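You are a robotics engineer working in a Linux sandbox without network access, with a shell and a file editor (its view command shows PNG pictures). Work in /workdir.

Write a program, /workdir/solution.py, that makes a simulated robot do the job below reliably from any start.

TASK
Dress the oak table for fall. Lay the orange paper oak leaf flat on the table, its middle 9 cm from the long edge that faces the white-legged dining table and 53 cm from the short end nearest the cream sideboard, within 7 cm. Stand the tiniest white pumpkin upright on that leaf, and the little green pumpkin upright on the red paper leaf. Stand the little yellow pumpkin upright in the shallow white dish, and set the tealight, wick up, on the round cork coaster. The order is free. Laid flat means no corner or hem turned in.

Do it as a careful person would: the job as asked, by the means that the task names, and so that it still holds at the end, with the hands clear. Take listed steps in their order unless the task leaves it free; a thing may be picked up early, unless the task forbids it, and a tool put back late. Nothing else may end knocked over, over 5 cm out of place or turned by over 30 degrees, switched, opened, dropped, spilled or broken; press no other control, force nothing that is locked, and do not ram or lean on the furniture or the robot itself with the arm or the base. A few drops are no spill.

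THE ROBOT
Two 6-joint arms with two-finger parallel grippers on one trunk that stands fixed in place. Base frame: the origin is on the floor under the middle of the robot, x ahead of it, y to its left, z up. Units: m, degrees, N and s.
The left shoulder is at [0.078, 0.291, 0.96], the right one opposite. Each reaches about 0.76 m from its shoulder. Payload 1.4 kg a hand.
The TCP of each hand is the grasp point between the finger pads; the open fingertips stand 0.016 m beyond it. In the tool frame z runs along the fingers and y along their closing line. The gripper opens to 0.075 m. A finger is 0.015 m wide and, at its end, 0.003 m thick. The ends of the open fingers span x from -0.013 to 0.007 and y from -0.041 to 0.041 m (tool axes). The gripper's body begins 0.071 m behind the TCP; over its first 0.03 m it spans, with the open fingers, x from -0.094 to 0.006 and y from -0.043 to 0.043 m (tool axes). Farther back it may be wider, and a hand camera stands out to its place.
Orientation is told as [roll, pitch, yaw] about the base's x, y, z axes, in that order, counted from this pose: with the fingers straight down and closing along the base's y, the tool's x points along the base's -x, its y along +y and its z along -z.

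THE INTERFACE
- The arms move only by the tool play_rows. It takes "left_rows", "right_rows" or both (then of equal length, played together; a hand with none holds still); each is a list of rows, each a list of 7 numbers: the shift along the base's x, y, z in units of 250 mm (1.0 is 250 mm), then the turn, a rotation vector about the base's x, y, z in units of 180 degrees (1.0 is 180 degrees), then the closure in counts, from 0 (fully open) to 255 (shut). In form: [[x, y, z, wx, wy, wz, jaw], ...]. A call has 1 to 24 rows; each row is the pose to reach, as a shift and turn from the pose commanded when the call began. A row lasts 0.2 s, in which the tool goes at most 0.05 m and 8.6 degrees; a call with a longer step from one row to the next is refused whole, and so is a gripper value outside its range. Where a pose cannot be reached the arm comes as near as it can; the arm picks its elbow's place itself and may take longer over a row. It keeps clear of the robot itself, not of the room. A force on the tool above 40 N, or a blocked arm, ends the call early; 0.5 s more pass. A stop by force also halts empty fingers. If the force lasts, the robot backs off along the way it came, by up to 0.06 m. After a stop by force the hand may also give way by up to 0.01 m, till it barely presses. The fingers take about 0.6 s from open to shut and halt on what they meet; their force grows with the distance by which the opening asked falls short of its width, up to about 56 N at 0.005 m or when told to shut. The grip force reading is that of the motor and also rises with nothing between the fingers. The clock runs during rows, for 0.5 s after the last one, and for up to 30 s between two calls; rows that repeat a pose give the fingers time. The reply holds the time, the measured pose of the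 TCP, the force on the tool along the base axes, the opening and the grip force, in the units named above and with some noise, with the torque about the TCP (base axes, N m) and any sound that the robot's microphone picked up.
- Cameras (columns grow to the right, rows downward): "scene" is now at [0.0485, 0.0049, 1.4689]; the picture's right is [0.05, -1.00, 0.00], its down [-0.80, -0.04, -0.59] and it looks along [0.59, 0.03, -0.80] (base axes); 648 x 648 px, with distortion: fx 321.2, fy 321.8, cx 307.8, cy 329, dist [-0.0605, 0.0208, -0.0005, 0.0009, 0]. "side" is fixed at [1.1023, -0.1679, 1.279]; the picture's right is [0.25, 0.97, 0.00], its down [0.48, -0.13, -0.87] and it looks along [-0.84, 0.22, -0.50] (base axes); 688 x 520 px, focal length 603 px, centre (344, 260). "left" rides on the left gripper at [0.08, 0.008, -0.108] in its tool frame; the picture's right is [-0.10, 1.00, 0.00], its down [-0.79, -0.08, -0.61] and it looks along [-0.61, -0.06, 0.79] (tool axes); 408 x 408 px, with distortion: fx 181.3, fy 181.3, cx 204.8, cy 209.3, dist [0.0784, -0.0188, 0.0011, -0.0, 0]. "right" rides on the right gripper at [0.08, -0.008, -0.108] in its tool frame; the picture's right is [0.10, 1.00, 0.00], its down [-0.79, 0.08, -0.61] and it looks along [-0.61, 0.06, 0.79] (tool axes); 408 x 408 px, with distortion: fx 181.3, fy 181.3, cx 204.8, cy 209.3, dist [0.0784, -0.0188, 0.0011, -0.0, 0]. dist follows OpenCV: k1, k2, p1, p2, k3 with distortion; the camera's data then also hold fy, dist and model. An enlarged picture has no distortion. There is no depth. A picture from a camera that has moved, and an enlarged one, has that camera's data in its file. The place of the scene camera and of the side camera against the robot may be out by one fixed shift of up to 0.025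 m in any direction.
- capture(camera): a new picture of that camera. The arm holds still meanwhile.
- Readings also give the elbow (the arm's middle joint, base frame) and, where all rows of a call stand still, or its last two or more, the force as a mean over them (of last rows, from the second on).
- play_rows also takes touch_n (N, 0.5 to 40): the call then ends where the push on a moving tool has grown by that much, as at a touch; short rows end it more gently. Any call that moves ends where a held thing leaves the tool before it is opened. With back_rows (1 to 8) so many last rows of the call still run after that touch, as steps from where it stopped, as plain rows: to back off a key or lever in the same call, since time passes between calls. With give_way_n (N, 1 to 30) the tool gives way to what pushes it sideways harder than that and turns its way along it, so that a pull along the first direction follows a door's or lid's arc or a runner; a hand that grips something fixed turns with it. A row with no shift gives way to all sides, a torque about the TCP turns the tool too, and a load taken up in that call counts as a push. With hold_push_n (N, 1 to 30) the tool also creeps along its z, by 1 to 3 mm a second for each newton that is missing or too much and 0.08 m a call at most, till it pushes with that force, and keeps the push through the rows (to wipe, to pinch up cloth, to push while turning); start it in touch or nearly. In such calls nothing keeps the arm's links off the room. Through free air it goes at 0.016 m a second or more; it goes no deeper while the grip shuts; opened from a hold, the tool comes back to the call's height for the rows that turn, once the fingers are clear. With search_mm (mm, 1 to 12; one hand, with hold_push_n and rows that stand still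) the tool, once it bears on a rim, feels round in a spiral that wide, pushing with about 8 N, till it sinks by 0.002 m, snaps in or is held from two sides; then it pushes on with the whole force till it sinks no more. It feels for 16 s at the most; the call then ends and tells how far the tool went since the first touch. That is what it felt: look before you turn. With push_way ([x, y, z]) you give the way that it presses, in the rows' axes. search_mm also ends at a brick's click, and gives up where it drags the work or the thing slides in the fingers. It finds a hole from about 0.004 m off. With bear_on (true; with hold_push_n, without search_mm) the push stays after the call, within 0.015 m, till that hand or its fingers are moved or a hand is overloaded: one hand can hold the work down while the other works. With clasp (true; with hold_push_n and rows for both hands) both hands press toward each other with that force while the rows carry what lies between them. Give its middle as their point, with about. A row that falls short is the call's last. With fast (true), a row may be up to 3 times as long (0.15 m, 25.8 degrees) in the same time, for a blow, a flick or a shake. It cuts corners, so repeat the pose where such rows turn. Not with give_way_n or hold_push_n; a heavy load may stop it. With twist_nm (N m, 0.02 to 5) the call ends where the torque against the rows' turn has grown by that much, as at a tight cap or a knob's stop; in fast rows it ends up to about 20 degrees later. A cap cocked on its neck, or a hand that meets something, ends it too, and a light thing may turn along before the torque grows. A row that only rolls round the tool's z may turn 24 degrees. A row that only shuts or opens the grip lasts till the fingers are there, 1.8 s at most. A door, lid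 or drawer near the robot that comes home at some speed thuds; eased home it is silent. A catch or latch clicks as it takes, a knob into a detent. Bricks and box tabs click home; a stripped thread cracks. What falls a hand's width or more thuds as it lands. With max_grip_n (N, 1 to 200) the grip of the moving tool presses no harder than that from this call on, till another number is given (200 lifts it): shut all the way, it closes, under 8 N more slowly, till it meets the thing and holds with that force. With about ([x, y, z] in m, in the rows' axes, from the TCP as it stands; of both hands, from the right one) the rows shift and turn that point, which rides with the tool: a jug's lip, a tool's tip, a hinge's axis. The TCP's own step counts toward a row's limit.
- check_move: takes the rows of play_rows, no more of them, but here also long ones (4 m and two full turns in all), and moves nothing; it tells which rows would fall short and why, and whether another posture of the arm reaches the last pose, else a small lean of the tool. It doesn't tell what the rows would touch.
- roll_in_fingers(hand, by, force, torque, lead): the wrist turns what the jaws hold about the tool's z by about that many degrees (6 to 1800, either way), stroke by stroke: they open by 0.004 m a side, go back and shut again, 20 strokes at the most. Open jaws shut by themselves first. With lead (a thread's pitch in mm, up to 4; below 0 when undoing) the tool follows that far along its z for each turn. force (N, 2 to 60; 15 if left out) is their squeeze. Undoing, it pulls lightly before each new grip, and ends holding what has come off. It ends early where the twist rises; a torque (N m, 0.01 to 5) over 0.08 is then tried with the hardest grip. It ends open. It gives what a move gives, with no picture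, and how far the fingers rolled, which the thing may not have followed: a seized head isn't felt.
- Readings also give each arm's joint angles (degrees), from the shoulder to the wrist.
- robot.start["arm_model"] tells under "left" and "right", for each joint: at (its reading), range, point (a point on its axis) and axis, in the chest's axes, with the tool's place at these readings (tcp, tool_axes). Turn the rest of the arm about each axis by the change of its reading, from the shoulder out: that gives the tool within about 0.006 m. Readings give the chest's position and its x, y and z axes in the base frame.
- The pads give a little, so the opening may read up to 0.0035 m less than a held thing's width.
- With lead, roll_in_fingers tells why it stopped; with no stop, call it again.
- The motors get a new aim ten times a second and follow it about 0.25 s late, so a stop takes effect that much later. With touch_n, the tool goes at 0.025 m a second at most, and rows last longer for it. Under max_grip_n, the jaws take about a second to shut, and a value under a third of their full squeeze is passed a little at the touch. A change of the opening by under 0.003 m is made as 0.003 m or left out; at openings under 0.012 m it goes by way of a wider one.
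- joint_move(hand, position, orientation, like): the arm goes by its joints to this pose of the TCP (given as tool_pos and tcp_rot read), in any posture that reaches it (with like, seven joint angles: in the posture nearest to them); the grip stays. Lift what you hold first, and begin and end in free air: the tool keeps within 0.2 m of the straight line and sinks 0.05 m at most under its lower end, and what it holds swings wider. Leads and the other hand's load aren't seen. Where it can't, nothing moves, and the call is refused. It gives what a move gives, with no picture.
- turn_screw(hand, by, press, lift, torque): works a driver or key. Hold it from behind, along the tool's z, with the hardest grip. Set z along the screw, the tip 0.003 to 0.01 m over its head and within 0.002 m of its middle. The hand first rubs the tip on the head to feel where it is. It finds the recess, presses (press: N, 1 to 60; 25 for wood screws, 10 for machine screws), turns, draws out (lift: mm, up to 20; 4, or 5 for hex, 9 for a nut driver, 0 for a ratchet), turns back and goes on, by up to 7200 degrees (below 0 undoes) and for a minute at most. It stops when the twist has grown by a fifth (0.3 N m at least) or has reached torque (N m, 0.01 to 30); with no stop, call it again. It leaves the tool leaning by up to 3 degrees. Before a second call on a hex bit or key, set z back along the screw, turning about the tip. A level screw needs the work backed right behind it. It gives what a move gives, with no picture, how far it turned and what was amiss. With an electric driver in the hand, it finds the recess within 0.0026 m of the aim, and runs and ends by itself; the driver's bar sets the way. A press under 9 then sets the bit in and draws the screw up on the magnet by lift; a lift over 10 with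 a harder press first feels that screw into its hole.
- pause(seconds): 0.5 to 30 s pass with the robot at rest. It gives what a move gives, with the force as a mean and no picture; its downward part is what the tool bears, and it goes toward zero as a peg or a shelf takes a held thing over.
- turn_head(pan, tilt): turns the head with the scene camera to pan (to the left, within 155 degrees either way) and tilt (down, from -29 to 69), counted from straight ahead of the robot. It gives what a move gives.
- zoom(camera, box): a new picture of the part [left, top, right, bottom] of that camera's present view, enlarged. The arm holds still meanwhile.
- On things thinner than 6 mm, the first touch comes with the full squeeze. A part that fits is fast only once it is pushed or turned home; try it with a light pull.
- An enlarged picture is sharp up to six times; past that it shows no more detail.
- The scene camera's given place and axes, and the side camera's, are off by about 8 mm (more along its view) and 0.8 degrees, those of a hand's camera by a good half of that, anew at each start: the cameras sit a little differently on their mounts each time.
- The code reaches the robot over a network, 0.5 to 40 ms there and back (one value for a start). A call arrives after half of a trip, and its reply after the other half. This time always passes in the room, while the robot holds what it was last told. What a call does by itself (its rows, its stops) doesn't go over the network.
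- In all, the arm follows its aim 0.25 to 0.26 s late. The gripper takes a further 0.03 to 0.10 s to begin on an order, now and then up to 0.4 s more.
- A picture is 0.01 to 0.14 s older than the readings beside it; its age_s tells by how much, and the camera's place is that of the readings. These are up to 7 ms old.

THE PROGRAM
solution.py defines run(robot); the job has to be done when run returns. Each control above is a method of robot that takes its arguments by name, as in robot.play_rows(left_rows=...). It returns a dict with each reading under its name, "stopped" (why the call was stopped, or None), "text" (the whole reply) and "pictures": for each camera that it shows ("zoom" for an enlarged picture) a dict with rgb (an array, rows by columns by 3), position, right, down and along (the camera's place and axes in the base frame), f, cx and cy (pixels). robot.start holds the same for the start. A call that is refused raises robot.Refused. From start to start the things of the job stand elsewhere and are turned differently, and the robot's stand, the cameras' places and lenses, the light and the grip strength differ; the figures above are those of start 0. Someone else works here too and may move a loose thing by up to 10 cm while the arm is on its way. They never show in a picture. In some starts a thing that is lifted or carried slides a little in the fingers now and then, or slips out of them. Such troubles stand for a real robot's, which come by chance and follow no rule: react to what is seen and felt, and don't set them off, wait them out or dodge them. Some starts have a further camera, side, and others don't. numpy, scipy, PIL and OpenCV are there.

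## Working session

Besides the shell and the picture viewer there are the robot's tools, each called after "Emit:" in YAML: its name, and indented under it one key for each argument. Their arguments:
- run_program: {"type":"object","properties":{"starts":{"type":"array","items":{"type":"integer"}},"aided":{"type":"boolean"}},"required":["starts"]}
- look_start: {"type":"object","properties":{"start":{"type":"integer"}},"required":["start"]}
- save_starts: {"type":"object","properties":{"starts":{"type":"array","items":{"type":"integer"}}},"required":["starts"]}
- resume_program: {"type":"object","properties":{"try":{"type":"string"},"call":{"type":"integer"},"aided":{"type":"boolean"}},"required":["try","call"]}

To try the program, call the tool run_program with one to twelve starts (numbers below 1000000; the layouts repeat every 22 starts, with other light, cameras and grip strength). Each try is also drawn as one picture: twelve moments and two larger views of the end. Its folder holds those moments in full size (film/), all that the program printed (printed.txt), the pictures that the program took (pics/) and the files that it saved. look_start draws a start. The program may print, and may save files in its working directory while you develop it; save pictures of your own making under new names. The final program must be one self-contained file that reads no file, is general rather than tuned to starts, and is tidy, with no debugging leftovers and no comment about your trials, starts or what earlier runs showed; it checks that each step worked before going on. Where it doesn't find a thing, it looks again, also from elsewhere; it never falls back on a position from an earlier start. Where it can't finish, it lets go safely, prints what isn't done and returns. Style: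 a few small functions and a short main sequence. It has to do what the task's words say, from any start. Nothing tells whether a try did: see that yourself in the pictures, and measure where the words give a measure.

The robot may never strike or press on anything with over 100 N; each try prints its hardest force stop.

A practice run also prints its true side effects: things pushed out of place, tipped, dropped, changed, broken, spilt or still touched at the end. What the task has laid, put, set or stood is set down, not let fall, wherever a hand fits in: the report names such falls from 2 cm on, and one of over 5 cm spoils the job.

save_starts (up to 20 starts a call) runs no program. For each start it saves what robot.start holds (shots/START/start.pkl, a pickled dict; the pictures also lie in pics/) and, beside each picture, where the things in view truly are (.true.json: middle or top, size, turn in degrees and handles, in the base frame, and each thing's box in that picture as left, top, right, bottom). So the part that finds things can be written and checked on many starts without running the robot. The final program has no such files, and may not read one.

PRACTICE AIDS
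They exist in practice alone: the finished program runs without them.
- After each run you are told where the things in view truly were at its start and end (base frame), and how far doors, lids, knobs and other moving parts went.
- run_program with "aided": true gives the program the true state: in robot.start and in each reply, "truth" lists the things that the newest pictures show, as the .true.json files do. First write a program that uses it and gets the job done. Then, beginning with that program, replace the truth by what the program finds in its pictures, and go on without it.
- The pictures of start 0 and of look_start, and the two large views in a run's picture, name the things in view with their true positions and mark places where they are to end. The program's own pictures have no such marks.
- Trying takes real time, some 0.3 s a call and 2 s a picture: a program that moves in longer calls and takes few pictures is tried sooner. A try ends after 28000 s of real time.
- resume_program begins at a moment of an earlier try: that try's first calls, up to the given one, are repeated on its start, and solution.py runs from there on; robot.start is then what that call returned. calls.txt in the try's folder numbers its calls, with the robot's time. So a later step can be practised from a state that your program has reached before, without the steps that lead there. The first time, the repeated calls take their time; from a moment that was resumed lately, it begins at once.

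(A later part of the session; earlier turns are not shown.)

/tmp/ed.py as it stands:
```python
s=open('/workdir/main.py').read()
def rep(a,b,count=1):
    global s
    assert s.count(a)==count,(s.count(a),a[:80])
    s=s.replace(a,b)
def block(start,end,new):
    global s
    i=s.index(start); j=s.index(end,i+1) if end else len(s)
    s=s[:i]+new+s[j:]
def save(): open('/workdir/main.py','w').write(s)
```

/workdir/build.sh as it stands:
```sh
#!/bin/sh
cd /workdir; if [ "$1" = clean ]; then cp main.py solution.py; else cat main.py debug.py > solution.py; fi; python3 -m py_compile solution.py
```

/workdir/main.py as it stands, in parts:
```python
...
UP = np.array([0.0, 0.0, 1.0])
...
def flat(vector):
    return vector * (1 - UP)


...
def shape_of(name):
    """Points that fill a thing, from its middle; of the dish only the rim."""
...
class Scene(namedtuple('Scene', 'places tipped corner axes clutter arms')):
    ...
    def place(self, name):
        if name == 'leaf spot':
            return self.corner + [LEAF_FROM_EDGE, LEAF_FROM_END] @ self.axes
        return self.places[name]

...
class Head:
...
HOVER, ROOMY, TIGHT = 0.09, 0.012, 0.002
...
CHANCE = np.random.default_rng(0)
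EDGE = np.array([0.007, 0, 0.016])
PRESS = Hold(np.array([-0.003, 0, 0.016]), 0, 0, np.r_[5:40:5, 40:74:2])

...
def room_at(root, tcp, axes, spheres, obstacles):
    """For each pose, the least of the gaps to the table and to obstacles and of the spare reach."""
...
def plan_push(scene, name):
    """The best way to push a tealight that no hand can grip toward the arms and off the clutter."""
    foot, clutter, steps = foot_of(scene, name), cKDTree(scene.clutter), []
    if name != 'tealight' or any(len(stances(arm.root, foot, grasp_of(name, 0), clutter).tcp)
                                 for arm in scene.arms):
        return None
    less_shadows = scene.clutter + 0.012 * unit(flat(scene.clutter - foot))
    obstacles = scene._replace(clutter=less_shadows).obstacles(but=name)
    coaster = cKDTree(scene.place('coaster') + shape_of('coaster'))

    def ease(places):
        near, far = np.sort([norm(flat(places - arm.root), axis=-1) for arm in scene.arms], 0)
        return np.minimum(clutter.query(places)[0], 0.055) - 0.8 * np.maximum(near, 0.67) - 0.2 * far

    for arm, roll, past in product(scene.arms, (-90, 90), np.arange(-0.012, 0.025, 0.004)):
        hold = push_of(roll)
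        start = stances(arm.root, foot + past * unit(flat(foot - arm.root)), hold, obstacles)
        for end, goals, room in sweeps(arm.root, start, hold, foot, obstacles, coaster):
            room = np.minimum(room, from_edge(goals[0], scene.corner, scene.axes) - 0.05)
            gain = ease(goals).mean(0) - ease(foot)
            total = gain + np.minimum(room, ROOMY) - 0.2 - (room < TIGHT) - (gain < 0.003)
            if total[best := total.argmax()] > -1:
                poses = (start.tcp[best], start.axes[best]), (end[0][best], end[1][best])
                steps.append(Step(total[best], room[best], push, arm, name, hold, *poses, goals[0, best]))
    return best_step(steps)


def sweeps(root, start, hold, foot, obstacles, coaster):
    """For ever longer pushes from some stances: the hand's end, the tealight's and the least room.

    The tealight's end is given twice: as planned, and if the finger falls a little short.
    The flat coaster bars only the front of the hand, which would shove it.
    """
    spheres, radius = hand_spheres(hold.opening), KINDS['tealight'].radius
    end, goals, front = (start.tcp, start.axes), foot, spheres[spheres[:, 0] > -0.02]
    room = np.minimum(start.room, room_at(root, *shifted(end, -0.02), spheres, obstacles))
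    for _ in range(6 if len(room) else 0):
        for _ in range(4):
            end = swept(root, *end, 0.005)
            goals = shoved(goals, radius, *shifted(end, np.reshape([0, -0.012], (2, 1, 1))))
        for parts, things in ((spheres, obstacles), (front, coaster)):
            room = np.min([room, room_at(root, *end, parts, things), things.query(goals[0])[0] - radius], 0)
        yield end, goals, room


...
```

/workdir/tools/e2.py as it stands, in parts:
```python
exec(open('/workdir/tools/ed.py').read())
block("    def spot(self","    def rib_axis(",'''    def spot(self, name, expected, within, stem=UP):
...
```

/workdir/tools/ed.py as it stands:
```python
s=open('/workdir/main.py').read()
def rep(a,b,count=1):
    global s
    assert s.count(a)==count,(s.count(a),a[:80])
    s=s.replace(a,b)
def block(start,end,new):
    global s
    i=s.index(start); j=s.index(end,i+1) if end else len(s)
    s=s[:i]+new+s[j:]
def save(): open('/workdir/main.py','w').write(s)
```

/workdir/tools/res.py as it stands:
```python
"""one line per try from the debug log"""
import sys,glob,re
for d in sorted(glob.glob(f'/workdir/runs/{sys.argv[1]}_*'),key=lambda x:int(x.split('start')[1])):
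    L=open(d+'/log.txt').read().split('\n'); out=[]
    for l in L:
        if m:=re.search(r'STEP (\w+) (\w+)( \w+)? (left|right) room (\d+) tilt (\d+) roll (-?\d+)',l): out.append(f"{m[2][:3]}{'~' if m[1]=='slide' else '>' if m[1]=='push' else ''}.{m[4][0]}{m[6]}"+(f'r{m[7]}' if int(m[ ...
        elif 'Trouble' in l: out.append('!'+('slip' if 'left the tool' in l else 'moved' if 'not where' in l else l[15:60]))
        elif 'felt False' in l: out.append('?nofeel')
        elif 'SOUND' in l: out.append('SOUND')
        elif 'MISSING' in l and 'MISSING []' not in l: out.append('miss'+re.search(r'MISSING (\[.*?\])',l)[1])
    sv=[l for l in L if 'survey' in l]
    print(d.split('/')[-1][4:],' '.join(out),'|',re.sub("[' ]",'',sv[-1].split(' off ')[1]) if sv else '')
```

```bash
cd /workdir; python3 - <<'E'
exec(open('/workdir/tools/ed.py').read())
rep("""    obstacles = scene._replace(clutter=less_shadows).obstacles(but=name)
    coaster = cKDTree(scene.place('coaster') + shape_of('coaster'))
""","""    coaster = scene.place('coaster') + shape_of('coaster') + 0.003 * UP
    obstacles = scene._replace(clutter=np.r_[less_shadows, coaster]).obstacles(but=name)
""")
rep("foot, obstacles, coaster):","foot, obstacles):",2)
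rep("""    The flat coaster bars only the front of the hand, which would shove it.
""","")
rep("""    end, goals, front = (start.tcp, start.axes), foot, spheres[spheres[:, 0] > -0.02]
""","""    end, goals = (start.tcp, start.axes), foot
""")
rep("""        for parts, things in ((spheres, obstacles), (front, coaster)):
            room = np.min([room, room_at(root, *end, parts, things), things.query(goals[0])[0] - radius], 0)
""","""        beside = obstacles.query(goals[0])[0] - radius
        room = np.min([room, room_at(root, *end, spheres, obstacles), beside], 0)
""")
rep("""            gain = ease(goals).mean(0) - ease(foot)
            total = gain + np.minimum(room, ROOMY) - 0.2 - (room < TIGHT) - (gain < 0.003)
""","""            gains = ease(goals) - ease(foot)
            total = gains.mean(0) + np.minimum(room, ROOMY) - 0.2 - (room < TIGHT) - (gains.min(0) < 0.003)
""")
save()
E
cd tools; export OMP_NUM_THREADS=1;  python3 off5.py 10 | cut -c1-260; timeout 400 python3 off5.py r 0 42 | grep -v "0s OK   gripr" | cut -c1-130
```

```text
-1 b-5 0.779,0.770 36s LEFT [r r2 t72 ro90 y-18 L2 ->0.773,0.775] g o w y
-1 b0 0.779,0.770 48s LEFT [r r2 t72 ro90 y-10 L6 ->0.750,0.782] g o w y
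-1 b5 0.779,0.770 28s OK   [r r2 t70 ro90 y-10 L6 ->0.753,0.784] [l r2 t64 ro-90 y2 L10 ->0.759,0.719] [r r2 t70 ro90 y19 L10 ->0.673,0.692] g o w gripl
-1 b10 0.779,0.770 17s OK   [r r2 t70 ro90 y-10 L6 ->0.754,0.784] [l r2 t64 ro-90 y2 L12 ->0.760,0.705] gripr
2 b4 0.845,0.740 43s LEFT g o w y
3 b4 0.790,0.734 52s LEFT g o w y
4 b4 0.882,0.740 38s LEFT g o w y
7 b4 0.860,0.728 23s OK   [r r3 t56 ro90 y3 L12 ->0.778,0.727] [r r4 t56 ro90 y-10 L12 ->0.712,0.749] g [l r3 t66 ro-90 y-15 L2 ->
9 b4 0.845,0.713 5s OK   [r r6 t54 ro90 y7 L12 ->0.757,0.704] gripr
13 b4 0.899,0.728 13s OK   [r r5 t64 ro90 y11 L12 ->0.809,0.711] [r r8 t70 ro90 y19 L12 ->0.707,0.679] gripr
14 b4 0.806,0.711 37s LEFT g o w y
17 b4 0.777,0.734 6s OK   [r r4 t58 ro90 y-6 L12 ->0.703,0.748] gripl
19 b4 0.790,0.732 57s LEFT [r r7 t70 ro90 y11 L2 ->0.779,0.730] g o w y
21 b4 0.822,0.725 24s OK   [r r4 t54 ro90 y3 L12 ->0.738,0.724] g [l r3 t60 ro-90 y-3 L12 ->0.736,0.636] gripr
23 b4 0.778,0.713 6s OK   [r r3 t58 ro90 y15 L8 ->0.713,0.697] gripr
24 b4 0.810,0.715 43s LEFT g o w y
28 b4 0.824,0.720 5s OK   [r r5 t60 ro90 y11 L10 ->0.747,0.706] gripr
34 b4 0.931,0.733 12s OK   [r r5 t62 ro90 y7 L12 ->0.848,0.724] [r r7 t68 ro90 y15 L12 ->0.751,0.699] gripr
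40 b4 0.782,0.715 63s LEFT [r r8 t56 ro90 y7 L2 ->0.772,0.714] g o w y
```

```bash
cd /workdir; python3 - <<'E'
exec(open('/workdir/tools/ed.py').read())
rep("""    for arm, roll, past in product(scene.arms, (-90, 90), np.arange(-0.012, 0.025, 0.004)):
""","""    arms = [arm for arm in scene.arms if norm(flat(foot - arm.root)) < PUSH_REACH]
    for arm, roll, past in product(arms, (-90, 90), np.arange(-0.012, 0.025, 0.004)):
""")
rep("""EDGE = np.array([0.007, 0, 0.016])
""","""EDGE, PUSH_REACH = np.array([0.007, 0, 0.016]), 0.752
""")
save()
E
./build.sh; sed -n '/^def plan_push/,/^def shifted/p' main.py; cd tools; OMP_NUM_THREADS=1 python3 off5.py 10 | cut -c1-200
```

```text
def plan_push(scene, name):
    """The best way to push a tealight that no hand can grip toward the arms and off the clutter."""
    foot, clutter, steps = foot_of(scene, name), cKDTree(scene.clutter), []
    if name != 'tealight' or any(len(stances(arm.root, foot, grasp_of(name, 0), clutter).tcp)
                                 for arm in scene.arms):
        return None
    less_shadows = scene.clutter + 0.012 * unit(flat(scene.clutter - foot))
    coaster = scene.place('coaster') + shape_of('coaster') + 0.003 * UP
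    obstacles = scene._replace(clutter=np.r_[less_shadows, coaster]).obstacles(but=name)

    def ease(places):
        near, far = np.sort([norm(flat(places - arm.root), axis=-1) for arm in scene.arms], 0)
        return np.minimum(clutter.query(places)[0], 0.055) - 0.8 * np.maximum(near, 0.67) - 0.2 * far

    arms = [arm for arm in scene.arms if norm(flat(foot - arm.root)) < PUSH_REACH]
    for arm, roll, past in product(arms, (-90, 90), np.arange(-0.012, 0.025, 0.004)):
        hold = push_of(roll)
        start = stances(arm.root, foot + past * unit(flat(foot - arm.root)), hold, obstacles)
        for end, goals, room in sweeps(arm.root, start, hold, foot, obstacles):
            room = np.minimum(room, from_edge(goals[0], scene.corner, scene.axes) - 0.05)
            gains = ease(goals) - ease(foot)
            total = gains.mean(0) + np.minimum(room, ROOMY) - 0.2 - (room < TIGHT) - (gains.min(0) < 0.003)
            if total[best := total.argmax()] > -1:
                poses = (start.tcp[best], start.axes[best]), (end[0][best], end[1][best])
                steps.append(Step(total[best], room[best], push, arm, name, hold, *poses, goals[0, best]))
    return best_step(steps)


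def sweeps(root, start, hold, foot, obstacles):
    """For ever longer pushes from some stances: the hand's end, the tealight's and the least room.

    The tealight's end is given twice: as planned, and if the finger falls a little short.
    """
    spheres, radius = hand_spheres(hold.opening), KINDS['tealight'].radius
    end, goals = (start.tcp, start.axes), foot
    room = np.minimum(start.room, room_at(root, *shifted(end, -0.02), spheres, obstacles))
    for _ in range(6 if len(room) else 0):
        for _ in range(4):
            end = swept(root, *end, 0.005)
            goals = shoved(goals, radius, *shifted(end, np.reshape([0, -0.012], (2, 1, 1))))
        beside = obstacles.query(goals[0])[0] - radius
        room = np.min([room, room_at(root, *end, spheres, obstacles), beside], 0)
        yield end, goals, room


def shifted(pose, ahead):
-1 b-5 0.779,0.770 28s LEFT g o w y
-1 b0 0.779,0.770 28s LEFT g o w y
-1 b5 0.779,0.770 29s LEFT g o w y
-1 b10 0.779,0.770 29s LEFT g o w y
```

Emit:
run_program:
  starts: [92,94,103,108,114,116,123,127,135,138,144,151]
  aided: true

```text
start 92: the program ran to its end; ended at 389 s after 246 calls; force stops 0; side effects: none; picture: runs/044_start92/film.png
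truly, at the start (base frame, m): paper oak leaf middle [0.474, -0.349, 0.78], its own corners [[0.559, -0.393, 0.78], [0.454, -0.283, 0.78], [0.41, -0.351, 0.78], [0.498, -0.411, 0.78]], 100% lying open; table edge near the pumpkin candle top [0.47, -0.17, 0.78], turned 180.0 degrees; tiny white pumpkin middle [0.596, -0.023, 0.806], turned -25.0 degrees; tealight middle [0.721, -0.166, 0.788], turned -175.0 degrees; coaster top [0.71, 0.0, 0.786], turned 180.0 degrees; little green pumpkin middle [0.711, 0.113, 0.813], turned -53.0 degrees; red paper leaf middle [0.665, 0.24, 0.78], its own corners [[0.758, 0.26, 0.78], [0.606, 0.275, 0.78], [0.618, 0.196, 0.78], [0.722, 0.206, 0.78]], 100% lying open; little yellow pumpkin middle [0.444, 0.281, 0.811], turned -103.0 degrees; candle dish top [0.48, 0.12, 0.786], turned 180.0 degrees; white candle dish middle [0.48, 0.12, 0.79], turned 180.0 degrees
truly, at the end (base frame, m): paper oak leaf middle [0.478, -0.175, 0.78], its own corners [[0.561, -0.22, 0.78], [0.459, -0.109, 0.78], [0.414, -0.176, 0.78], [0.5, -0.237, 0.78]], 100% lying open; table edge near the pumpkin candle top [0.47, -0.17, 0.78], turned 180.0 degrees; tiny white pumpkin middle [0.489, -0.172, 0.806], turned -26.0 degrees; tealight middle [0.7, -0.004, 0.794], turned -154.0 degrees; coaster top [0.71, 0.001, 0.786], turned 180.0 degrees; little green pumpkin middle [0.668, 0.234, 0.813], turned -43.0 degrees; red paper leaf middle [0.667, 0.239, 0.78], its own corners [[0.76, 0.259, 0.78], [0.608, 0.274, 0.78], [0.62, 0.195, 0.78], [0.723, 0.206, 0.78]], 100% lying open; little yellow pumpkin middle [0.485, 0.114, 0.817], turned -123.0 degrees; candle dish top [0.48, 0.12, 0.786], turned 180.0 degrees
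truly, parts that move: lighter trigger slides from 0 (shut) to 9 (open) mm: -0 at the start, -0 to -0 on the way, -0 at the end; lighter gas slider slides from 0 (shut) to 12 (open) mm: 0 at the start, 0 to 0 on the way, 0 at the end
Trouble: the tealight is not where it was thought to be
Trouble: the tealight is not where it was thought to be
The table is dressed.

start 94: the program ran to its end; ended at 333 s after 211 calls; force stops 0; side effects: none; picture: runs/044_start94/film.png
truly, at the start (base frame, m): paper oak leaf middle [0.424, -0.349, 0.78], its own corners [[0.509, -0.393, 0.78], [0.404, -0.283, 0.78], [0.36, -0.351, 0.78], [0.448, -0.411, 0.78]], 100% lying open; table edge near the pumpkin candle top [0.42, -0.17, 0.78], turned 180.0 degrees; tiny white pumpkin middle [0.517, -0.041, 0.806], turned 86.0 degrees; tealight middle [0.559, -0.186, 0.788], turned -23.0 degrees; coaster top [0.66, 0.0, 0.786], turned 180.0 degrees; little green pumpkin middle [0.646, 0.111, 0.813], turned 101.0 degrees; red paper leaf middle [0.615, 0.24, 0.78], its own corners [[0.708, 0.26, 0.78], [0.556, 0.275, 0.78], [0.568, 0.196, 0.78], [0.672, 0.206, 0.78]], 100% lying open; little yellow pumpkin middle [0.453, 0.255, 0.811], turned 86.0 degrees; candle dish top [0.43, 0.12, 0.786], turned 180.0 degrees; white candle dish middle [0.43, 0.12, 0.79], turned 180.0 degrees; brown carved bookend middle [0.604, -0.378, 0.878], turned 180.0 degrees; blue pumpkin lid middle [0.395, -0.53, 0.822], turned 144.0 degrees; coaster middle [0.66, 0.0, 0.783], turned 180.0 degrees
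truly, at the end (base frame, m): paper oak leaf middle [0.427, -0.182, 0.78], its own corners [[0.512, -0.225, 0.78], [0.406, -0.117, 0.78], [0.363, -0.185, 0.78], [0.452, -0.244, 0.78]], 100% lying open; table edge near the pumpkin candle top [0.42, -0.17, 0.78], turned 180.0 degrees; tiny white pumpkin middle [0.425, -0.179, 0.806], turned 87.0 degrees; tealight middle [0.656, -0.001, 0.794], turned 39.0 degrees; coaster top [0.66, 0.0, 0.786], turned 180.0 degrees; little green pumpkin middle [0.612, 0.235, 0.813], turned 141.0 degrees; red paper leaf middle [0.618, 0.24, 0.78], its own corners [[0.711, 0.259, 0.78], [0.559, 0.274, 0.78], [0.571, 0.195, 0.78], [0.674, 0.206, 0.78]], 100% lying open; little yellow pumpkin middle [0.434, 0.114, 0.817], turned 27.0 degrees; candle dish top [0.43, 0.12, 0.786], turned 180.0 degrees
The table is dressed.

start 103: the program ran to its end; ended at 333 s after 212 calls; force stops 0; side effects: none; picture: runs/044_start103/film.png
truly, at the start (base frame, m): paper oak leaf middle [0.474, -0.299, 0.78], its own corners [[0.559, -0.343, 0.78], [0.454, -0.233, 0.78], [0.41, -0.301, 0.78], [0.498, -0.361, 0.78]], 100% lying open; table edge near the pumpkin candle top [0.47, -0.12, 0.78], turned 180.0 degrees; tiny white pumpkin middle [0.655, 0.168, 0.806], turned -59.0 degrees; tealight middle [0.661, -0.108, 0.788], turned 143.0 degrees; coaster top [0.71, 0.05, 0.786], turned 180.0 degrees; little green pumpkin middle [0.761, 0.162, 0.813], turned 138.0 degrees; red paper leaf middle [0.665, 0.29, 0.78], its own corners [[0.758, 0.31, 0.78], [0.606, 0.325, 0.78], [0.618, 0.246, 0.78], [0.722, 0.256, 0.78]], 100% lying open; little yellow pumpkin middle [0.461, 0.335, 0.811], turned -107.0 degrees;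 candle dish top [0.48, 0.17, 0.786], turned 180.0 degrees; white candle dish middle [0.48, 0.17, 0.79], turned 180.0 degrees
truly, at the end (base frame, m): paper oak leaf middle [0.476, -0.126, 0.78], its own corners [[0.56, -0.171, 0.78], [0.457, -0.061, 0.78], [0.412, -0.128, 0.78], [0.5, -0.188, 0.78]], 100% lying open; table edge near the pumpkin candle top [0.47, -0.12, 0.78], turned 180.0 degrees; tiny white pumpkin middle [0.478, -0.117, 0.806], turned -102.0 degrees; tealight middle [0.692, 0.034, 0.794], turned 152.0 degrees; coaster top [0.71, 0.05, 0.786], turned 180.0 degrees; little green pumpkin middle [0.673, 0.285, 0.813], turned 130.0 degrees; red paper leaf middle [0.672, 0.291, 0.78], its own corners [[0.765, 0.311, 0.78], [0.613, 0.326, 0.78], [0.625, 0.247, 0.78], [0.729, 0.258, 0.78]], 100% lying open; little yellow pumpkin middle [0.481, 0.169, 0.817], turned -128.0 degrees; candle dish top [0.48, 0.17, 0.786], turned 180.0 degrees
truly, parts that move: lighter gas slider slides from 0 (shut) to 12 (open) mm: 0 at the start, 0 to 0 on the way, 0 at the end
The table is dressed.

start 108: the program ran to its end; ended at 352 s after 224 calls; force stops 0; side effects: none; picture: runs/044_start108/film.png
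truly, at the start (base frame, m): paper oak leaf middle [0.474, -0.349, 0.78], its own corners [[0.559, -0.393, 0.78], [0.454, -0.283, 0.78], [0.41, -0.351, 0.78], [0.498, -0.411, 0.78]], 100% lying open; table edge near the pumpkin candle top [0.47, -0.17, 0.78], turned 180.0 degrees; tiny white pumpkin middle [0.488, -0.006, 0.806], turned -7.0 degrees; tealight middle [0.672, -0.108, 0.788], turned 161.0 degrees; coaster top [0.71, 0.0, 0.786], turned 180.0 degrees; little green pumpkin middle [0.752, 0.125, 0.813], turned 70.0 degrees; red paper leaf middle [0.665, 0.24, 0.78], its own corners [[0.758, 0.26, 0.78], [0.606, 0.275, 0.78], [0.618, 0.196, 0.78], [0.722, 0.206, 0.78]], 100% lying open; little yellow pumpkin middle [0.493, 0.293, 0.811], turned 136.0 degrees; candle dish top [0.48, 0.12, 0.786], turned 180.0 degrees; white candle dish middle [0.48, 0.12, 0.79], turned 180.0 degrees
truly, at the end (base frame, m): paper oak leaf middle [0.485, -0.182, 0.78], its own corners [[0.569, -0.227, 0.78], [0.466, -0.116, 0.78], [0.421, -0.183, 0.78], [0.508, -0.244, 0.78]], 100% lying open; table edge near the pumpkin candle top [0.47, -0.17, 0.78], turned 180.0 degrees; tiny white pumpkin middle [0.481, -0.174, 0.806], turned -66.0 degrees; tealight middle [0.699, -0.009, 0.794], turned 161.0 degrees; coaster top [0.71, 0.0, 0.786], turned 180.0 degrees; little green pumpkin middle [0.671, 0.233, 0.813], turned 59.0 degrees; red paper leaf middle [0.669, 0.238, 0.78], its own corners [[0.761, 0.258, 0.78], [0.609, 0.272, 0.78], [0.622, 0.193, 0.78], [0.725, 0.205, 0.78]], 100% lying open; little yellow pumpkin middle [0.478, 0.118, 0.817], turned 114.0 degrees; candle dish top [0.48, 0.12, 0.786], turned 180.0 degrees
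truly, parts that move: lighter trigger slides from 0 (shut) to 9 (open) mm: -0 at the start, -0 to -0 on the way, -0 at the end; lighter gas slider slides from 0 (shut) to 12 (open) mm: 0 at the start, 0 to 0 on the way, 0 at the end
The table is dressed.

start 114: the program ran to its end; ended at 323 s after 209 calls; force stops 0; side effects: none; picture: runs/044_start114/film.png
truly, at the start (base frame, m): paper oak leaf middle [0.475, -0.349, 0.78], its own corners [[0.559, -0.393, 0.78], [0.454, -0.283, 0.78], [0.41, -0.35, 0.78], [0.498, -0.411, 0.78]], 100% lying open; table edge near the pumpkin candle top [0.47, -0.17, 0.78], turned -180.0 degrees; tiny white pumpkin middle [0.596, -0.023, 0.806], turned -25.0 degrees; tealight middle [0.721, -0.166, 0.788], turned -175.0 degrees; coaster top [0.71, 0.0, 0.786], turned -180.0 degrees; little green pumpkin middle [0.711, 0.113, 0.813], turned -53.0 degrees; red paper leaf middle [0.665, 0.24, 0.78], its own corners [[0.758, 0.26, 0.78], [0.606, 0.275, 0.78], [0.618, 0.196, 0.78], [0.722, 0.207, 0.78]], 100% lying open; little yellow pumpkin middle [0.444, 0.281, 0.811], turned -103.0 degrees; candle dish top [0.48, 0.12, 0.786], turned -180.0 degrees; white candle dish middle [0.48, 0.12, 0.79], turned -180.0 degrees
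truly, at the end (base frame, m): paper oak leaf middle [0.476, -0.168, 0.78], its own corners [[0.56, -0.213, 0.78], [0.457, -0.103, 0.78], [0.412, -0.169, 0.78], [0.499, -0.23, 0.78]], 100% lying open; table edge near the pumpkin candle top [0.47, -0.17, 0.78], turned -180.0 degrees; tiny white pumpkin middle [0.485, -0.166, 0.806], turned -37.0 degrees; tealight middle [0.691, -0.004, 0.794], turned -163.0 degrees; coaster top [0.71, 0.0, 0.786], turned -180.0 degrees; little green pumpkin middle [0.666, 0.236, 0.813], turned -43.0 degrees; red paper leaf middle [0.668, 0.238, 0.78], its own corners [[0.761, 0.257, 0.78], [0.609, 0.272, 0.78], [0.622, 0.193, 0.78], [0.725, 0.204, 0.78]], 100% lying open; little yellow pumpkin middle [0.478, 0.12, 0.817], turned -123.0 degrees; candle dish top [0.48, 0.12, 0.786], turned 180.0 degrees
truly, parts that move: lighter trigger slides from 0 (shut) to 9 (open) mm: -0 at the start, -0 to -0 on the way, -0 at the end; lighter gas slider slides from 0 (shut) to 12 (open) mm: 0 at the start, 0 to 0 on the way, 0 at the end
The table is dressed.

start 116: the program ran to its end; ended at 344 s after 213 calls; force stops 0; side effects: none; picture: runs/044_start116/film.png
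truly, at the start (base frame, m): paper oak leaf middle [0.425, -0.349, 0.78], its own corners [[0.509, -0.393, 0.78], [0.404, -0.283, 0.78], [0.36, -0.35, 0.78], [0.448, -0.411, 0.78]], 100% lying open; table edge near the pumpkin candle top [0.42, -0.17, 0.78], turned -180.0 degrees; tiny white pumpkin middle [0.517, -0.041, 0.806], turned 86.0 degrees; tealight middle [0.559, -0.186, 0.788], turned -23.0 degrees; coaster top [0.66, 0.0, 0.786], turned -180.0 degrees; little green pumpkin middle [0.646, 0.111, 0.813], turned 101.0 degrees; red paper leaf middle [0.615, 0.24, 0.78], its own corners [[0.708, 0.26, 0.78], [0.556, 0.275, 0.78], [0.568, 0.196, 0.78], [0.672, 0.207, 0.78]], 100% lying open; little yellow pumpkin middle [0.453, 0.255, 0.811], turned 86.0 degrees; candle dish top [0.43, 0.12, 0.786], turned -180.0 degrees; white candle dish middle [0.43, 0.12, 0.79], turned -180.0 degrees
truly, at the end (base frame, m): paper oak leaf middle [0.431, -0.183, 0.78], its own corners [[0.517, -0.224, 0.78], [0.409, -0.118, 0.78], [0.367, -0.186, 0.78], [0.456, -0.244, 0.78]], 100% lying open; table edge near the pumpkin candle top [0.42, -0.17, 0.78], turned -180.0 degrees; tiny white pumpkin middle [0.424, -0.177, 0.806], turned 82.0 degrees; tealight middle [0.666, 0.001, 0.794], turned 39.0 degrees; coaster top [0.66, 0.0, 0.786], turned -180.0 degrees; little green pumpkin middle [0.614, 0.237, 0.813], turned 92.0 degrees; red paper leaf middle [0.618, 0.24, 0.78], its own corners [[0.711, 0.259, 0.78], [0.559, 0.275, 0.78], [0.571, 0.196, 0.78], [0.674, 0.206, 0.78]], 100% lying open; little yellow pumpkin middle [0.433, 0.117, 0.817], turned 29.0 degrees; candle dish top [0.43, 0.12, 0.786], turned -180.0 degrees
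The table is dressed.

start 123: the program ran to its end; ended at 331 s after 211 calls; force stops 0; side effects: none; picture: runs/044_start123/film.png
truly, at the start (base frame, m): paper oak leaf middle [0.374, -0.299, 0.78], its own corners [[0.459, -0.343, 0.78], [0.354, -0.233, 0.78], [0.31, -0.301, 0.78], [0.398, -0.361, 0.78]], 100% lying open; table edge near the pumpkin candle top [0.37, -0.12, 0.78], turned 180.0 degrees; tiny white pumpkin middle [0.493, -0.047, 0.806], turned -178.0 degrees; tealight middle [0.613, -0.129, 0.788], turned -125.0 degrees; coaster top [0.61, 0.05, 0.786], turned 180.0 degrees; little green pumpkin middle [0.601, 0.173, 0.813], turned -118.0 degrees; red paper leaf middle [0.565, 0.29, 0.78], its own corners [[0.658, 0.31, 0.78], [0.506, 0.325, 0.78], [0.518, 0.246, 0.78], [0.622, 0.256, 0.78]], 100% lying open; little yellow pumpkin middle [0.407, 0.365, 0.811], turned 142.0 degrees; candle dish top [0.38, 0.17, 0.786], turned 180.0 degrees; white candle dish middle [0.38, 0.17, 0.79], turned 180.0 degrees; brown carved bookend middle [0.554, -0.328, 0.878], turned 180.0 degrees; coaster middle [0.61, 0.05, 0.783], turned 180.0 degrees; blue pumpkin lid middle [0.345, -0.48, 0.822], turned 144.0 degrees; thin coverless book middle [0.557, -0.461, 0.865], turned 180.0 degrees
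truly, at the end (base frame, m): paper oak leaf middle [0.384, -0.127, 0.78], its own corners [[0.469, -0.172, 0.78], [0.364, -0.062, 0.78], [0.32, -0.129, 0.78], [0.408, -0.19, 0.78]], 100% lying open; table edge near the pumpkin candle top [0.37, -0.12, 0.78], turned 180.0 degrees; tiny white pumpkin middle [0.382, -0.124, 0.806], turned -167.0 degrees; tealight middle [0.61, 0.05, 0.794], turned -108.0 degrees; coaster top [0.61, 0.05, 0.786], turned 180.0 degrees; little green pumpkin middle [0.567, 0.281, 0.813], turned -97.0 degrees; red paper leaf middle [0.566, 0.29, 0.78], its own corners [[0.659, 0.31, 0.78], [0.508, 0.325, 0.78], [0.519, 0.246, 0.78], [0.623, 0.256, 0.78]], 100% lying open; little yellow pumpkin middle [0.377, 0.169, 0.817], turned 119.0 degrees; candle dish top [0.38, 0.17, 0.786], turned 180.0 degrees
The table is dressed.

start 127: the program ran to its end; ended at 366 s after 230 calls; force stops 0; side effects: none; picture: runs/044_start127/film.png
truly, at the start (base frame, m): paper oak leaf middle [0.374, -0.399, 0.78], its own corners [[0.459, -0.443, 0.78], [0.354, -0.333, 0.78], [0.31, -0.401, 0.78], [0.398, -0.461, 0.78]], 100% lying open; table edge near the pumpkin candle top [0.37, -0.22, 0.78], turned 180.0 degrees; tiny white pumpkin middle [0.416, -0.094, 0.806], turned -13.0 degrees; tealight middle [0.516, -0.136, 0.788], turned 24.0 degrees; coaster top [0.61, -0.05, 0.786], turned 180.0 degrees; little green pumpkin middle [0.59, 0.066, 0.813], turned -29.0 degrees; red paper leaf middle [0.565, 0.19, 0.78], its own corners [[0.658, 0.21, 0.78], [0.506, 0.225, 0.78], [0.518, 0.146, 0.78], [0.622, 0.156, 0.78]], 100% lying open; little yellow pumpkin middle [0.338, 0.255, 0.811], turned -64.0 degrees; candle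 dish top [0.38, 0.07, 0.786], turned 180.0 degrees; white candle dish middle [0.38, 0.07, 0.79], turned 180.0 degrees; coaster middle [0.61, -0.05, 0.783], turned 180.0 degrees; brown carved bookend middle [0.554, -0.428, 0.878], turned 180.0 degrees
truly, at the end (base frame, m): paper oak leaf middle [0.383, -0.236, 0.78], its own corners [[0.467, -0.281, 0.78], [0.363, -0.171, 0.78], [0.319, -0.238, 0.78], [0.406, -0.299, 0.78]], 100% lying open; table edge near the pumpkin candle top [0.37, -0.22, 0.78], turned 180.0 degrees; tiny white pumpkin middle [0.383, -0.231, 0.806], turned -24.0 degrees; tealight middle [0.611, -0.049, 0.794], turned 38.0 degrees; coaster top [0.61, -0.05, 0.786], turned 180.0 degrees; little green pumpkin middle [0.568, 0.185, 0.813], turned -19.0 degrees; red paper leaf middle [0.565, 0.19, 0.78], its own corners [[0.658, 0.21, 0.78], [0.506, 0.224, 0.78], [0.519, 0.146, 0.78], [0.622, 0.157, 0.78]], 100% lying open; little yellow pumpkin middle [0.379, 0.074, 0.817], turned -87.0 degrees; candle dish top [0.38, 0.07, 0.786], turned 180.0 degrees
truly, parts that move: lighter trigger slides from 0 (shut) to 9 (open) mm: -0 at the start, -0 to -0 on the way, -0 at the end
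Trouble: the yellow pumpkin is not where it was thought to be
The table is dressed.

start 135: the program ran to its end; ended at 494 s after 313 calls; force stops 0; side effects: none; picture: runs/044_start135/film.png
truly, at the start (base frame, m): paper oak leaf middle [0.474, -0.299, 0.78], its own corners [[0.559, -0.343, 0.78], [0.454, -0.233, 0.78], [0.41, -0.301, 0.78], [0.498, -0.361, 0.78]], 100% lying open; table edge near the pumpkin candle top [0.47, -0.12, 0.78], turned 180.0 degrees; tiny white pumpkin middle [0.544, -0.027, 0.806], turned -134.0 degrees; tealight middle [0.704, -0.103, 0.788], turned -145.0 degrees; coaster top [0.71, 0.05, 0.786], turned 180.0 degrees; little green pumpkin middle [0.623, 0.149, 0.813], turned 87.0 degrees; red paper leaf middle [0.665, 0.29, 0.78], its own corners [[0.758, 0.31, 0.78], [0.606, 0.325, 0.78], [0.618, 0.246, 0.78], [0.722, 0.256, 0.78]], 100% lying open; little yellow pumpkin middle [0.511, 0.308, 0.811], turned 56.0 degrees; candle dish top [0.48, 0.17, 0.786], turned 180.0 degrees; white candle dish middle [0.48, 0.17, 0.79], turned 180.0 degrees; blue pumpkin lid middle [0.445, -0.48, 0.822], turned 144.0 degrees
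truly, at the end (base frame, m): paper oak leaf middle [0.481, -0.116, 0.78], its own corners [[0.565, -0.16, 0.78], [0.461, -0.05, 0.78], [0.417, -0.117, 0.78], [0.505, -0.178, 0.78]], 100% lying open; table edge near the pumpkin candle top [0.47, -0.12, 0.78], turned 180.0 degrees; tiny white pumpkin middle [0.489, -0.111, 0.806], turned -142.0 degrees; tealight middle [0.717, 0.06, 0.794], turned -144.0 degrees; coaster top [0.723, 0.057, 0.786], turned 177.0 degrees; little green pumpkin middle [0.671, 0.285, 0.813], turned 119.0 degrees; red paper leaf middle [0.669, 0.289, 0.78], its own corners [[0.762, 0.308, 0.78], [0.61, 0.324, 0.78], [0.621, 0.245, 0.78], [0.725, 0.255, 0.78]], 100% lying open; little yellow pumpkin middle [0.479, 0.17, 0.817], turned 38.0 degrees; candle dish top [0.48, 0.17, 0.786], turned 180.0 degrees
truly, parts that move: lighter trigger slides from 0 (shut) to 9 (open) mm: -0 at the start, -0 to -0 on the way, -0 at the end; lighter gas slider slides from 0 (shut) to 12 (open) mm: 0 at the start, 0 to 0 on the way, 0 at the end
Trouble: the left arm stopped in row 5 (left hand): the held thing left the tool; the commanded pose is now the measured one
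Trouble: the left arm stopped in row 10 (left hand): the held thing left the tool; the commanded pose is now the measured one
The table is dressed.

start 138: the program ran to its end; ended at 412 s after 268 calls; force stops 0; side effects: none; picture: runs/044_start138/film.png
truly, at the start (base frame, m): paper oak leaf middle [0.425, -0.349, 0.78], its own corners [[0.509, -0.393, 0.78], [0.404, -0.283, 0.78], [0.36, -0.35, 0.78], [0.448, -0.411, 0.78]], 100% lying open; table edge near the pumpkin candle top [0.42, -0.17, 0.78], turned -180.0 degrees; tiny white pumpkin middle [0.517, -0.041, 0.806], turned 86.0 degrees; tealight middle [0.559, -0.186, 0.788], turned -23.0 degrees; coaster top [0.66, 0.0, 0.786], turned -180.0 degrees; little green pumpkin middle [0.646, 0.111, 0.813], turned 101.0 degrees; red paper leaf middle [0.615, 0.24, 0.78], its own corners [[0.708, 0.26, 0.78], [0.556, 0.275, 0.78], [0.568, 0.196, 0.78], [0.672, 0.207, 0.78]], 100% lying open; little yellow pumpkin middle [0.453, 0.255, 0.811], turned 86.0 degrees; candle dish top [0.43, 0.12, 0.786], turned -180.0 degrees; white candle dish middle [0.43, 0.12, 0.79], turned -180.0 degrees; coaster middle [0.66, 0.0, 0.783], turned -180.0 degrees
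truly, at the end (base frame, m): paper oak leaf middle [0.429, -0.184, 0.78], its own corners [[0.512, -0.23, 0.78], [0.41, -0.118, 0.78], [0.365, -0.184, 0.78], [0.451, -0.246, 0.78]], 100% lying open; table edge near the pumpkin candle top [0.42, -0.17, 0.78], turned -180.0 degrees; tiny white pumpkin middle [0.436, -0.176, 0.806], turned 76.0 degrees; tealight middle [0.657, -0.003, 0.794], turned 21.0 degrees; coaster top [0.66, -0.001, 0.786], turned -180.0 degrees; little green pumpkin middle [0.62, 0.229, 0.813], turned 81.0 degrees; red paper leaf middle [0.619, 0.24, 0.78], its own corners [[0.712, 0.261, 0.78], [0.56, 0.274, 0.78], [0.573, 0.195, 0.78], [0.676, 0.207, 0.78]], 100% lying open; little yellow pumpkin middle [0.432, 0.116, 0.817], turned 27.0 degrees; candle dish top [0.43, 0.12, 0.786], turned -180.0 degrees
Trouble: the tealight is not where it was thought to be
Trouble: the fingers missed the tealight
The table is dressed.

start 144: the program ran to its end; ended at 329 s after 214 calls; force stops 0; side effects: none; picture: runs/044_start144/film.png
truly, at the start (base frame, m): paper oak leaf middle [0.475, -0.299, 0.78], its own corners [[0.559, -0.343, 0.78], [0.454, -0.233, 0.78], [0.41, -0.3, 0.78], [0.498, -0.361, 0.78]], 100% lying open; table edge near the pumpkin candle top [0.47, -0.12, 0.78], turned -180.0 degrees; tiny white pumpkin middle [0.596, 0.109, 0.806], turned 176.0 degrees; tealight middle [0.624, -0.033, 0.788], turned 88.0 degrees; coaster top [0.71, 0.05, 0.786], turned -180.0 degrees; little green pumpkin middle [0.703, 0.18, 0.813], turned 94.0 degrees; red paper leaf middle [0.665, 0.29, 0.78], its own corners [[0.758, 0.31, 0.78], [0.606, 0.325, 0.78], [0.618, 0.246, 0.78], [0.722, 0.257, 0.78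]], 100% lying open; little yellow pumpkin middle [0.42, 0.321, 0.811], turned 64.0 degrees; candle dish top [0.48, 0.17, 0.786], turned -180.0 degrees; white candle dish middle [0.48, 0.17, 0.79], turned -180.0 degrees
truly, at the end (base frame, m): paper oak leaf middle [0.479, -0.125, 0.78], its own corners [[0.563, -0.169, 0.78], [0.459, -0.06, 0.78], [0.415, -0.127, 0.78], [0.502, -0.187, 0.78]], 100% lying open; table edge near the pumpkin candle top [0.47, -0.12, 0.78], turned -180.0 degrees; tiny white pumpkin middle [0.477, -0.128, 0.806], turned 152.0 degrees; tealight middle [0.7, 0.055, 0.794], turned 117.0 degrees; coaster top [0.71, 0.05, 0.786], turned 180.0 degrees; little green pumpkin middle [0.673, 0.288, 0.813], turned 124.0 degrees; red paper leaf middle [0.666, 0.29, 0.78], its own corners [[0.758, 0.311, 0.78], [0.606, 0.324, 0.78], [0.619, 0.246, 0.78], [0.722, 0.257, 0.78]], 100% lying open; little yellow pumpkin middle [0.475, 0.168, 0.817], turned 34.0 degrees; candle dish top [0.48, 0.17, 0.786], turned -180.0 degrees
truly, parts that move: lighter gas slider slides from 0 (shut) to 12 (open) mm: 0 at the start, 0 to 0 on the way, 0 at the end
The table is dressed.

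start 151: the program ran to its end; ended at 274 s after 208 calls; force stops 0; side effects: none; picture: runs/044_start151/film.png
truly, at the start (base frame, m): paper oak leaf middle [0.617, 0.054, 0.78], its own corners [[0.708, 0.082, 0.78], [0.557, 0.086, 0.78], [0.573, 0.007, 0.78], [0.678, 0.026, 0.78]], 100% lying open; table edge near the pumpkin candle top [0.488, 0.177, 0.78], turned -135.0 degrees; tiny white pumpkin middle [0.448, 0.344, 0.806], turned 104.0 degrees; tealight middle [0.507, 0.296, 0.788], turned -57.0 degrees; coaster top [0.537, 0.467, 0.786], turned -135.0 degrees; little green pumpkin middle [0.498, 0.594, 0.813], turned -25.0 degrees; red paper leaf middle [0.336, 0.605, 0.78], its own corners [[0.388, 0.685, 0.78], [0.27, 0.588, 0.78], [0.334, 0.54, 0.78], [0.4, 0.621, 0.78]], 100% lying open; little yellow pumpkin middle [0.203, 0.523, 0.811], turned -37.0 degrees; candle dish top [0.29, 0.389, 0.786], turned -135.0 degrees; white candle dish middle [0.29, 0.389, 0.79], turned -135.0 degrees; coaster middle [0.537, 0.467, 0.783], turned -135.0 degrees; blue pumpkin lid middle [0.725, -0.095, 0.822], turned -171.0 degrees
truly, at the end (base frame, m): paper oak leaf middle [0.502, 0.168, 0.78], its own corners [[0.592, 0.197, 0.78], [0.441, 0.199, 0.78], [0.458, 0.121, 0.78], [0.562, 0.141, 0.78]], 100% lying open; table edge near the pumpkin candle top [0.488, 0.177, 0.78], turned -135.0 degrees; tiny white pumpkin middle [0.502, 0.162, 0.806], turned 101.0 degrees; tealight middle [0.54, 0.475, 0.794], turned -17.0 degrees; coaster top [0.537, 0.467, 0.786], turned -135.0 degrees; little green pumpkin middle [0.343, 0.612, 0.813], turned -11.0 degrees; red paper leaf middle [0.336, 0.605, 0.78], its own corners [[0.388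, 0.684, 0.78], [0.27, 0.588, 0.78], [0.334, 0.54, 0.78], [0.4, 0.621, 0.78]], 100% lying open; little yellow pumpkin middle [0.288, 0.386, 0.817], turned -33.0 degrees; candle dish top [0.29, 0.389, 0.786], turned -135.0 degrees
truly, parts that move: lighter gas slider slides from 0 (shut) to 12 (open) mm: 0 at the start, 0 to 0 on the way, 0 at the end
The table is dressed.
```

```bash
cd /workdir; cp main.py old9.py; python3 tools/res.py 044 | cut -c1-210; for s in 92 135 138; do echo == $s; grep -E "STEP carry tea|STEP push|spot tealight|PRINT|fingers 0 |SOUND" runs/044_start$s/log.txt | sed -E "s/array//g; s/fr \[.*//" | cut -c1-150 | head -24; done
```

```text
start92 tea.r48 !moved tea.r50(6) !moved tea.r50(5) gre.l48r30 oak~.r20 whi.r35 yel.l20 | {tea:12,gre:9,oak:11,whi:12,yel:8}tilts{}tea(array([700.,-4.,794.]),[np.float64(0.709),np.float64(0.705)])tipped{}
start94 tea.r46 gre.l35 oak~.r20 whi.r20 yel.l25 | {tea:5,gre:6,oak:13,whi:6,yel:7}tilts{}tea(array([656.,-1.,794.]),[np.float64(0.668),np.float64(0.667)])tipped{}
start103 tea.r52(3) gre.l56r-30(11) oak~.r25 whi.l40 yel.l20 | {tea:24,gre:8,oak:8,whi:12,yel:2}tilts{}tea(array([692.,34.,794.]),[np.float64(0.686),np.float64(0.715)])tipped{}
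start108 tea.r50(8) gre.l56r30(10) oak~.r25 whi.r20 yel.l20 | {tea:16,gre:10,oak:16,whi:8,yel:3}tilts{}tea(array([699.,-9.,794.]),[np.float64(0.71),np.float64(0.702)])tipped{}
start114 tea.r48(11) gre.l50r30 oak~.r25 whi.r35 yel.l20 | {tea:20,gre:2,oak:5,whi:12,yel:3}tilts{}tea(array([691.,-4.,794.]),[np.float64(0.7),np.float64(0.697)])tipped{}
start116 tea.r48 gre.l35 oak~.r20 whi.r20 yel.l25 | {tea:5,gre:4,oak:18,whi:8,yel:4}tilts{}tea(array([666.,1.,794.]),[np.float64(0.676),np.float64(0.677)])tipped{}
start123 tea.r44 gre.l20 oak~.r20 whi.r20 yel.l25 | {tea:1,gre:7,oak:13,whi:6,yel:4}tilts{}tea(array([610.,50.,794.]),[np.float64(0.604),np.float64(0.652)])tipped{}
start127 tea.r35 gre.l25 oak~.r20 whi.r20 yel.l15 !moved yel.r25 | {tea:2,gre:10,oak:20,whi:7,yel:4}tilts{}tea(array([611.,-49.,794.]),[np.float64(0.652),np.float64(0.605)])tipped{}
start135 gre.l35 oak~.r20 whi.r20 tea.r52(3) tea.l50(9) !slip tea.l50(7) !slip tea.l52(7) yel.l20 | {tea:6,gre:10,oak:8,whi:11,yel:2}tilts{}tea(array([717.,60.,794.]),[np.float64(0.699),np.float64(0.749)])tippe
start138 tea.r46 !moved tea.l46 !the fingers missed the tealight tea.l46 gre.l35 oak~.r25 whi.r20 yel.l25 | {tea:4,gre:8,oak:15,whi:13,yel:5}tilts{}tea(array([657.,-3.,794.]),[np.float64(0.669),np.float64(0.667
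start144 tea.l48 gre.l48r15 oak~.r20 whi.l35 yel.l20 | {tea:11,gre:15,oak:12,whi:3,yel:6}tilts{}tea(array([700.,55.,794.]),[np.float64(0.685),np.float64(0.732)])tipped{}
start151 tea.l20 gre.l20 oak~.l30 whi.l20 yel.l5 | {tea:9,gre:18,oak:13,whi:7,yel:5}tilts{}tea(array([540.,475.,794.]),[np.float64(0.511),np.float64(0.912)])tipped{}
== 92
[53 80s] STEP carry tealight right room 12 tilt 48 roll 0 swing 0 from [ 728.3 -154.7  795.1] to [715.6   5.5 786. ]
[57 91s]   spot tealight (([ 12.4,  10.1, -12.9]), 'dz -13.0', 'vs true', ([28., 23.]))
[60 95s]   spot tealight None
PRINT Trouble: the tealight is not where it was thought to be
[71 110s] STEP carry tealight right room 6 tilt 50 roll 0 swing -10 from [727.  -97.8 795. ] to [715.7   5.4 786. ]
[75 122s]   spot tealight (([ 1. , -1.4,  0.6]), 'dz 0.8', 'vs true', ([17., 11.]))
[78 125s]   spot tealight None
PRINT Trouble: the tealight is not where it was thought to be
[89 143s] STEP carry tealight right room 5 tilt 50 roll 0 swing -0 from [727.5 -99.3 795. ] to [715.7   5.5 786. ]
[93 154s]   spot tealight (([-1. ,  0.4,  0.7]), 'dz 0.8', 'vs true', ([15., 13.]))
[96 157s]   spot tealight (([3.2, 0.1, 2.3]), 'dz 2.4', 'vs true', ([19., 12.]))
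[104 168s]   fingers 0 w 37.4 7.6 
[136 219s]   fingers 0 w 59.7 10.4 
[191 311s]   fingers 0 w 49.6 8.5 
[224 363s]   fingers 0 w 67.6 10.9 
PRINT The table is dressed.
== 135
[64 105s]   fingers 0 w 61.6 7.5 
[124 205s]   fingers 0 w 50.4 9.2 
[147 233s] STEP carry tealight right room 3 tilt 52 roll 0 swing 0 from [673.4 -84.5 794.5] to [670.7  59.7 786. ]
[151 244s]   spot tealight (([  7.3,  -7.8, -18.5]), 'dz -18.6', 'vs true', ([-14.,  13.]))
[154 246s]   spot tealight (([10.2,  9.3, -0.1]), 'dz -0.2', 'vs true', ([-12.,  30.]))
[161 255s]   fingers 0 w 37.8 12.9 
[182 287s] STEP carry tealight left room 9 tilt 50 roll 0 swing 10 from [635.4  43.1 795.6] to [690.2  76.4 786. ]
[186 298s]   spot tealight (([-0.7,  0.1,  4.7]), 'dz 5.4', 'vs true', ([-21.,  19.]))
[189 300s]   spot tealight (([0.7, 0.1, 0.2]), 'dz 1.0', 'vs true', ([-19.,  19.]))
[197 310s]   fingers 0 w 38.8 13.3 
PRINT Trouble: the left arm stopped in row 5 (left hand): the held thing left the tool; the commanded pose is now the measured one
[212 337s] STEP carry tealight left room 7 tilt 50 roll 0 swing 10 from [611.4  40.7 795.2] to [694.7  79.7 786. ]
[216 348s]   spot tealight (([-0.9, -2.2, -3.3]), 'dz -3.0', 'vs true', ([-20.,  17.]))
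[219 350s]   spot tealight (([1.9, 1.1, 0.6]), 'dz 0.9', 'vs true', ([-17.,  20.]))
[227 360s]   fingers 0 w 37.2 7.6 
PRINT Trouble: the left arm stopped in row 10 (left hand): the held thing left the tool; the commanded pose is now the measured one
[243 389s] STEP carry tealight left room 7 tilt 52 roll 0 swing 10 from [659.   56.2 800. ] to [695.4  80.3 786. ]
[247 401s]   spot tealight (([ 0.5, -1.4, -0.1]), 'dz 5.4', 'vs true', ([-21.,  18.]))
[250 404s]   spot tealight (([2.6, 2.2, 1. ]), 'dz 6.4', 'vs true', ([-19.,  21.]))
[258 412s]   fingers 0 w 37.0 10.5 
[291 469s]   fingers 0 w 66.8 14.2 
PRINT The table is dressed.
== 138
[53 83s] STEP carry tealight right room 19 tilt 46 roll 0 swing -30 from [ 550.3 -186.2  795.8] to [650.2  -5.4 786. ]
[57 94s]   spot tealight (([  5.9,  -2.1, -13.1]), 'dz -12.8', 'vs true', ([ 5., -5.]))
[60 95s]   spot tealight None
PRINT Trouble: the tealight is not where it was thought to be
[71 111s] STEP carry tealight left room 18 tilt 46 roll 0 swing -10 from [ 549.3 -122.9  795.8] to [656.5  -2.1 786. ]
[75 122s]   spot tealight (([-0.6, -1.4, -2.8]), 'dz -2.6', 'vs true', ([-2., -4.]))
[78 125s]   spot tealight (([-2.1, -1.9,  0.3]), 'dz 0.5', 'vs true', ([-3., -5.]))
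[87 136s]   fingers 0 w 0.3 0.1 
PRINT Trouble: the fingers missed the tealight
[100 155s] STEP carry tealight left room 18 tilt 46 roll 0 swing -20 from [ 548.1 -113.   795.8] to [656.5  -2.  786. ]
[104 167s]   spot tealight (([ 2. ,  2. , -0.8]), 'dz -0.5', 'vs true', ([ 0., -0.]))
[107 169s]   spot tealight None
[115 178s]   fingers 0 w 37.4 7.3 
[148 227s]   fingers 0 w 61.4 8.8 
[209 326s]   fingers 0 w 51.5 8.6 
[244 384s]   fingers 0 w 65.0 12.0 
PRINT The table is dressed.
```

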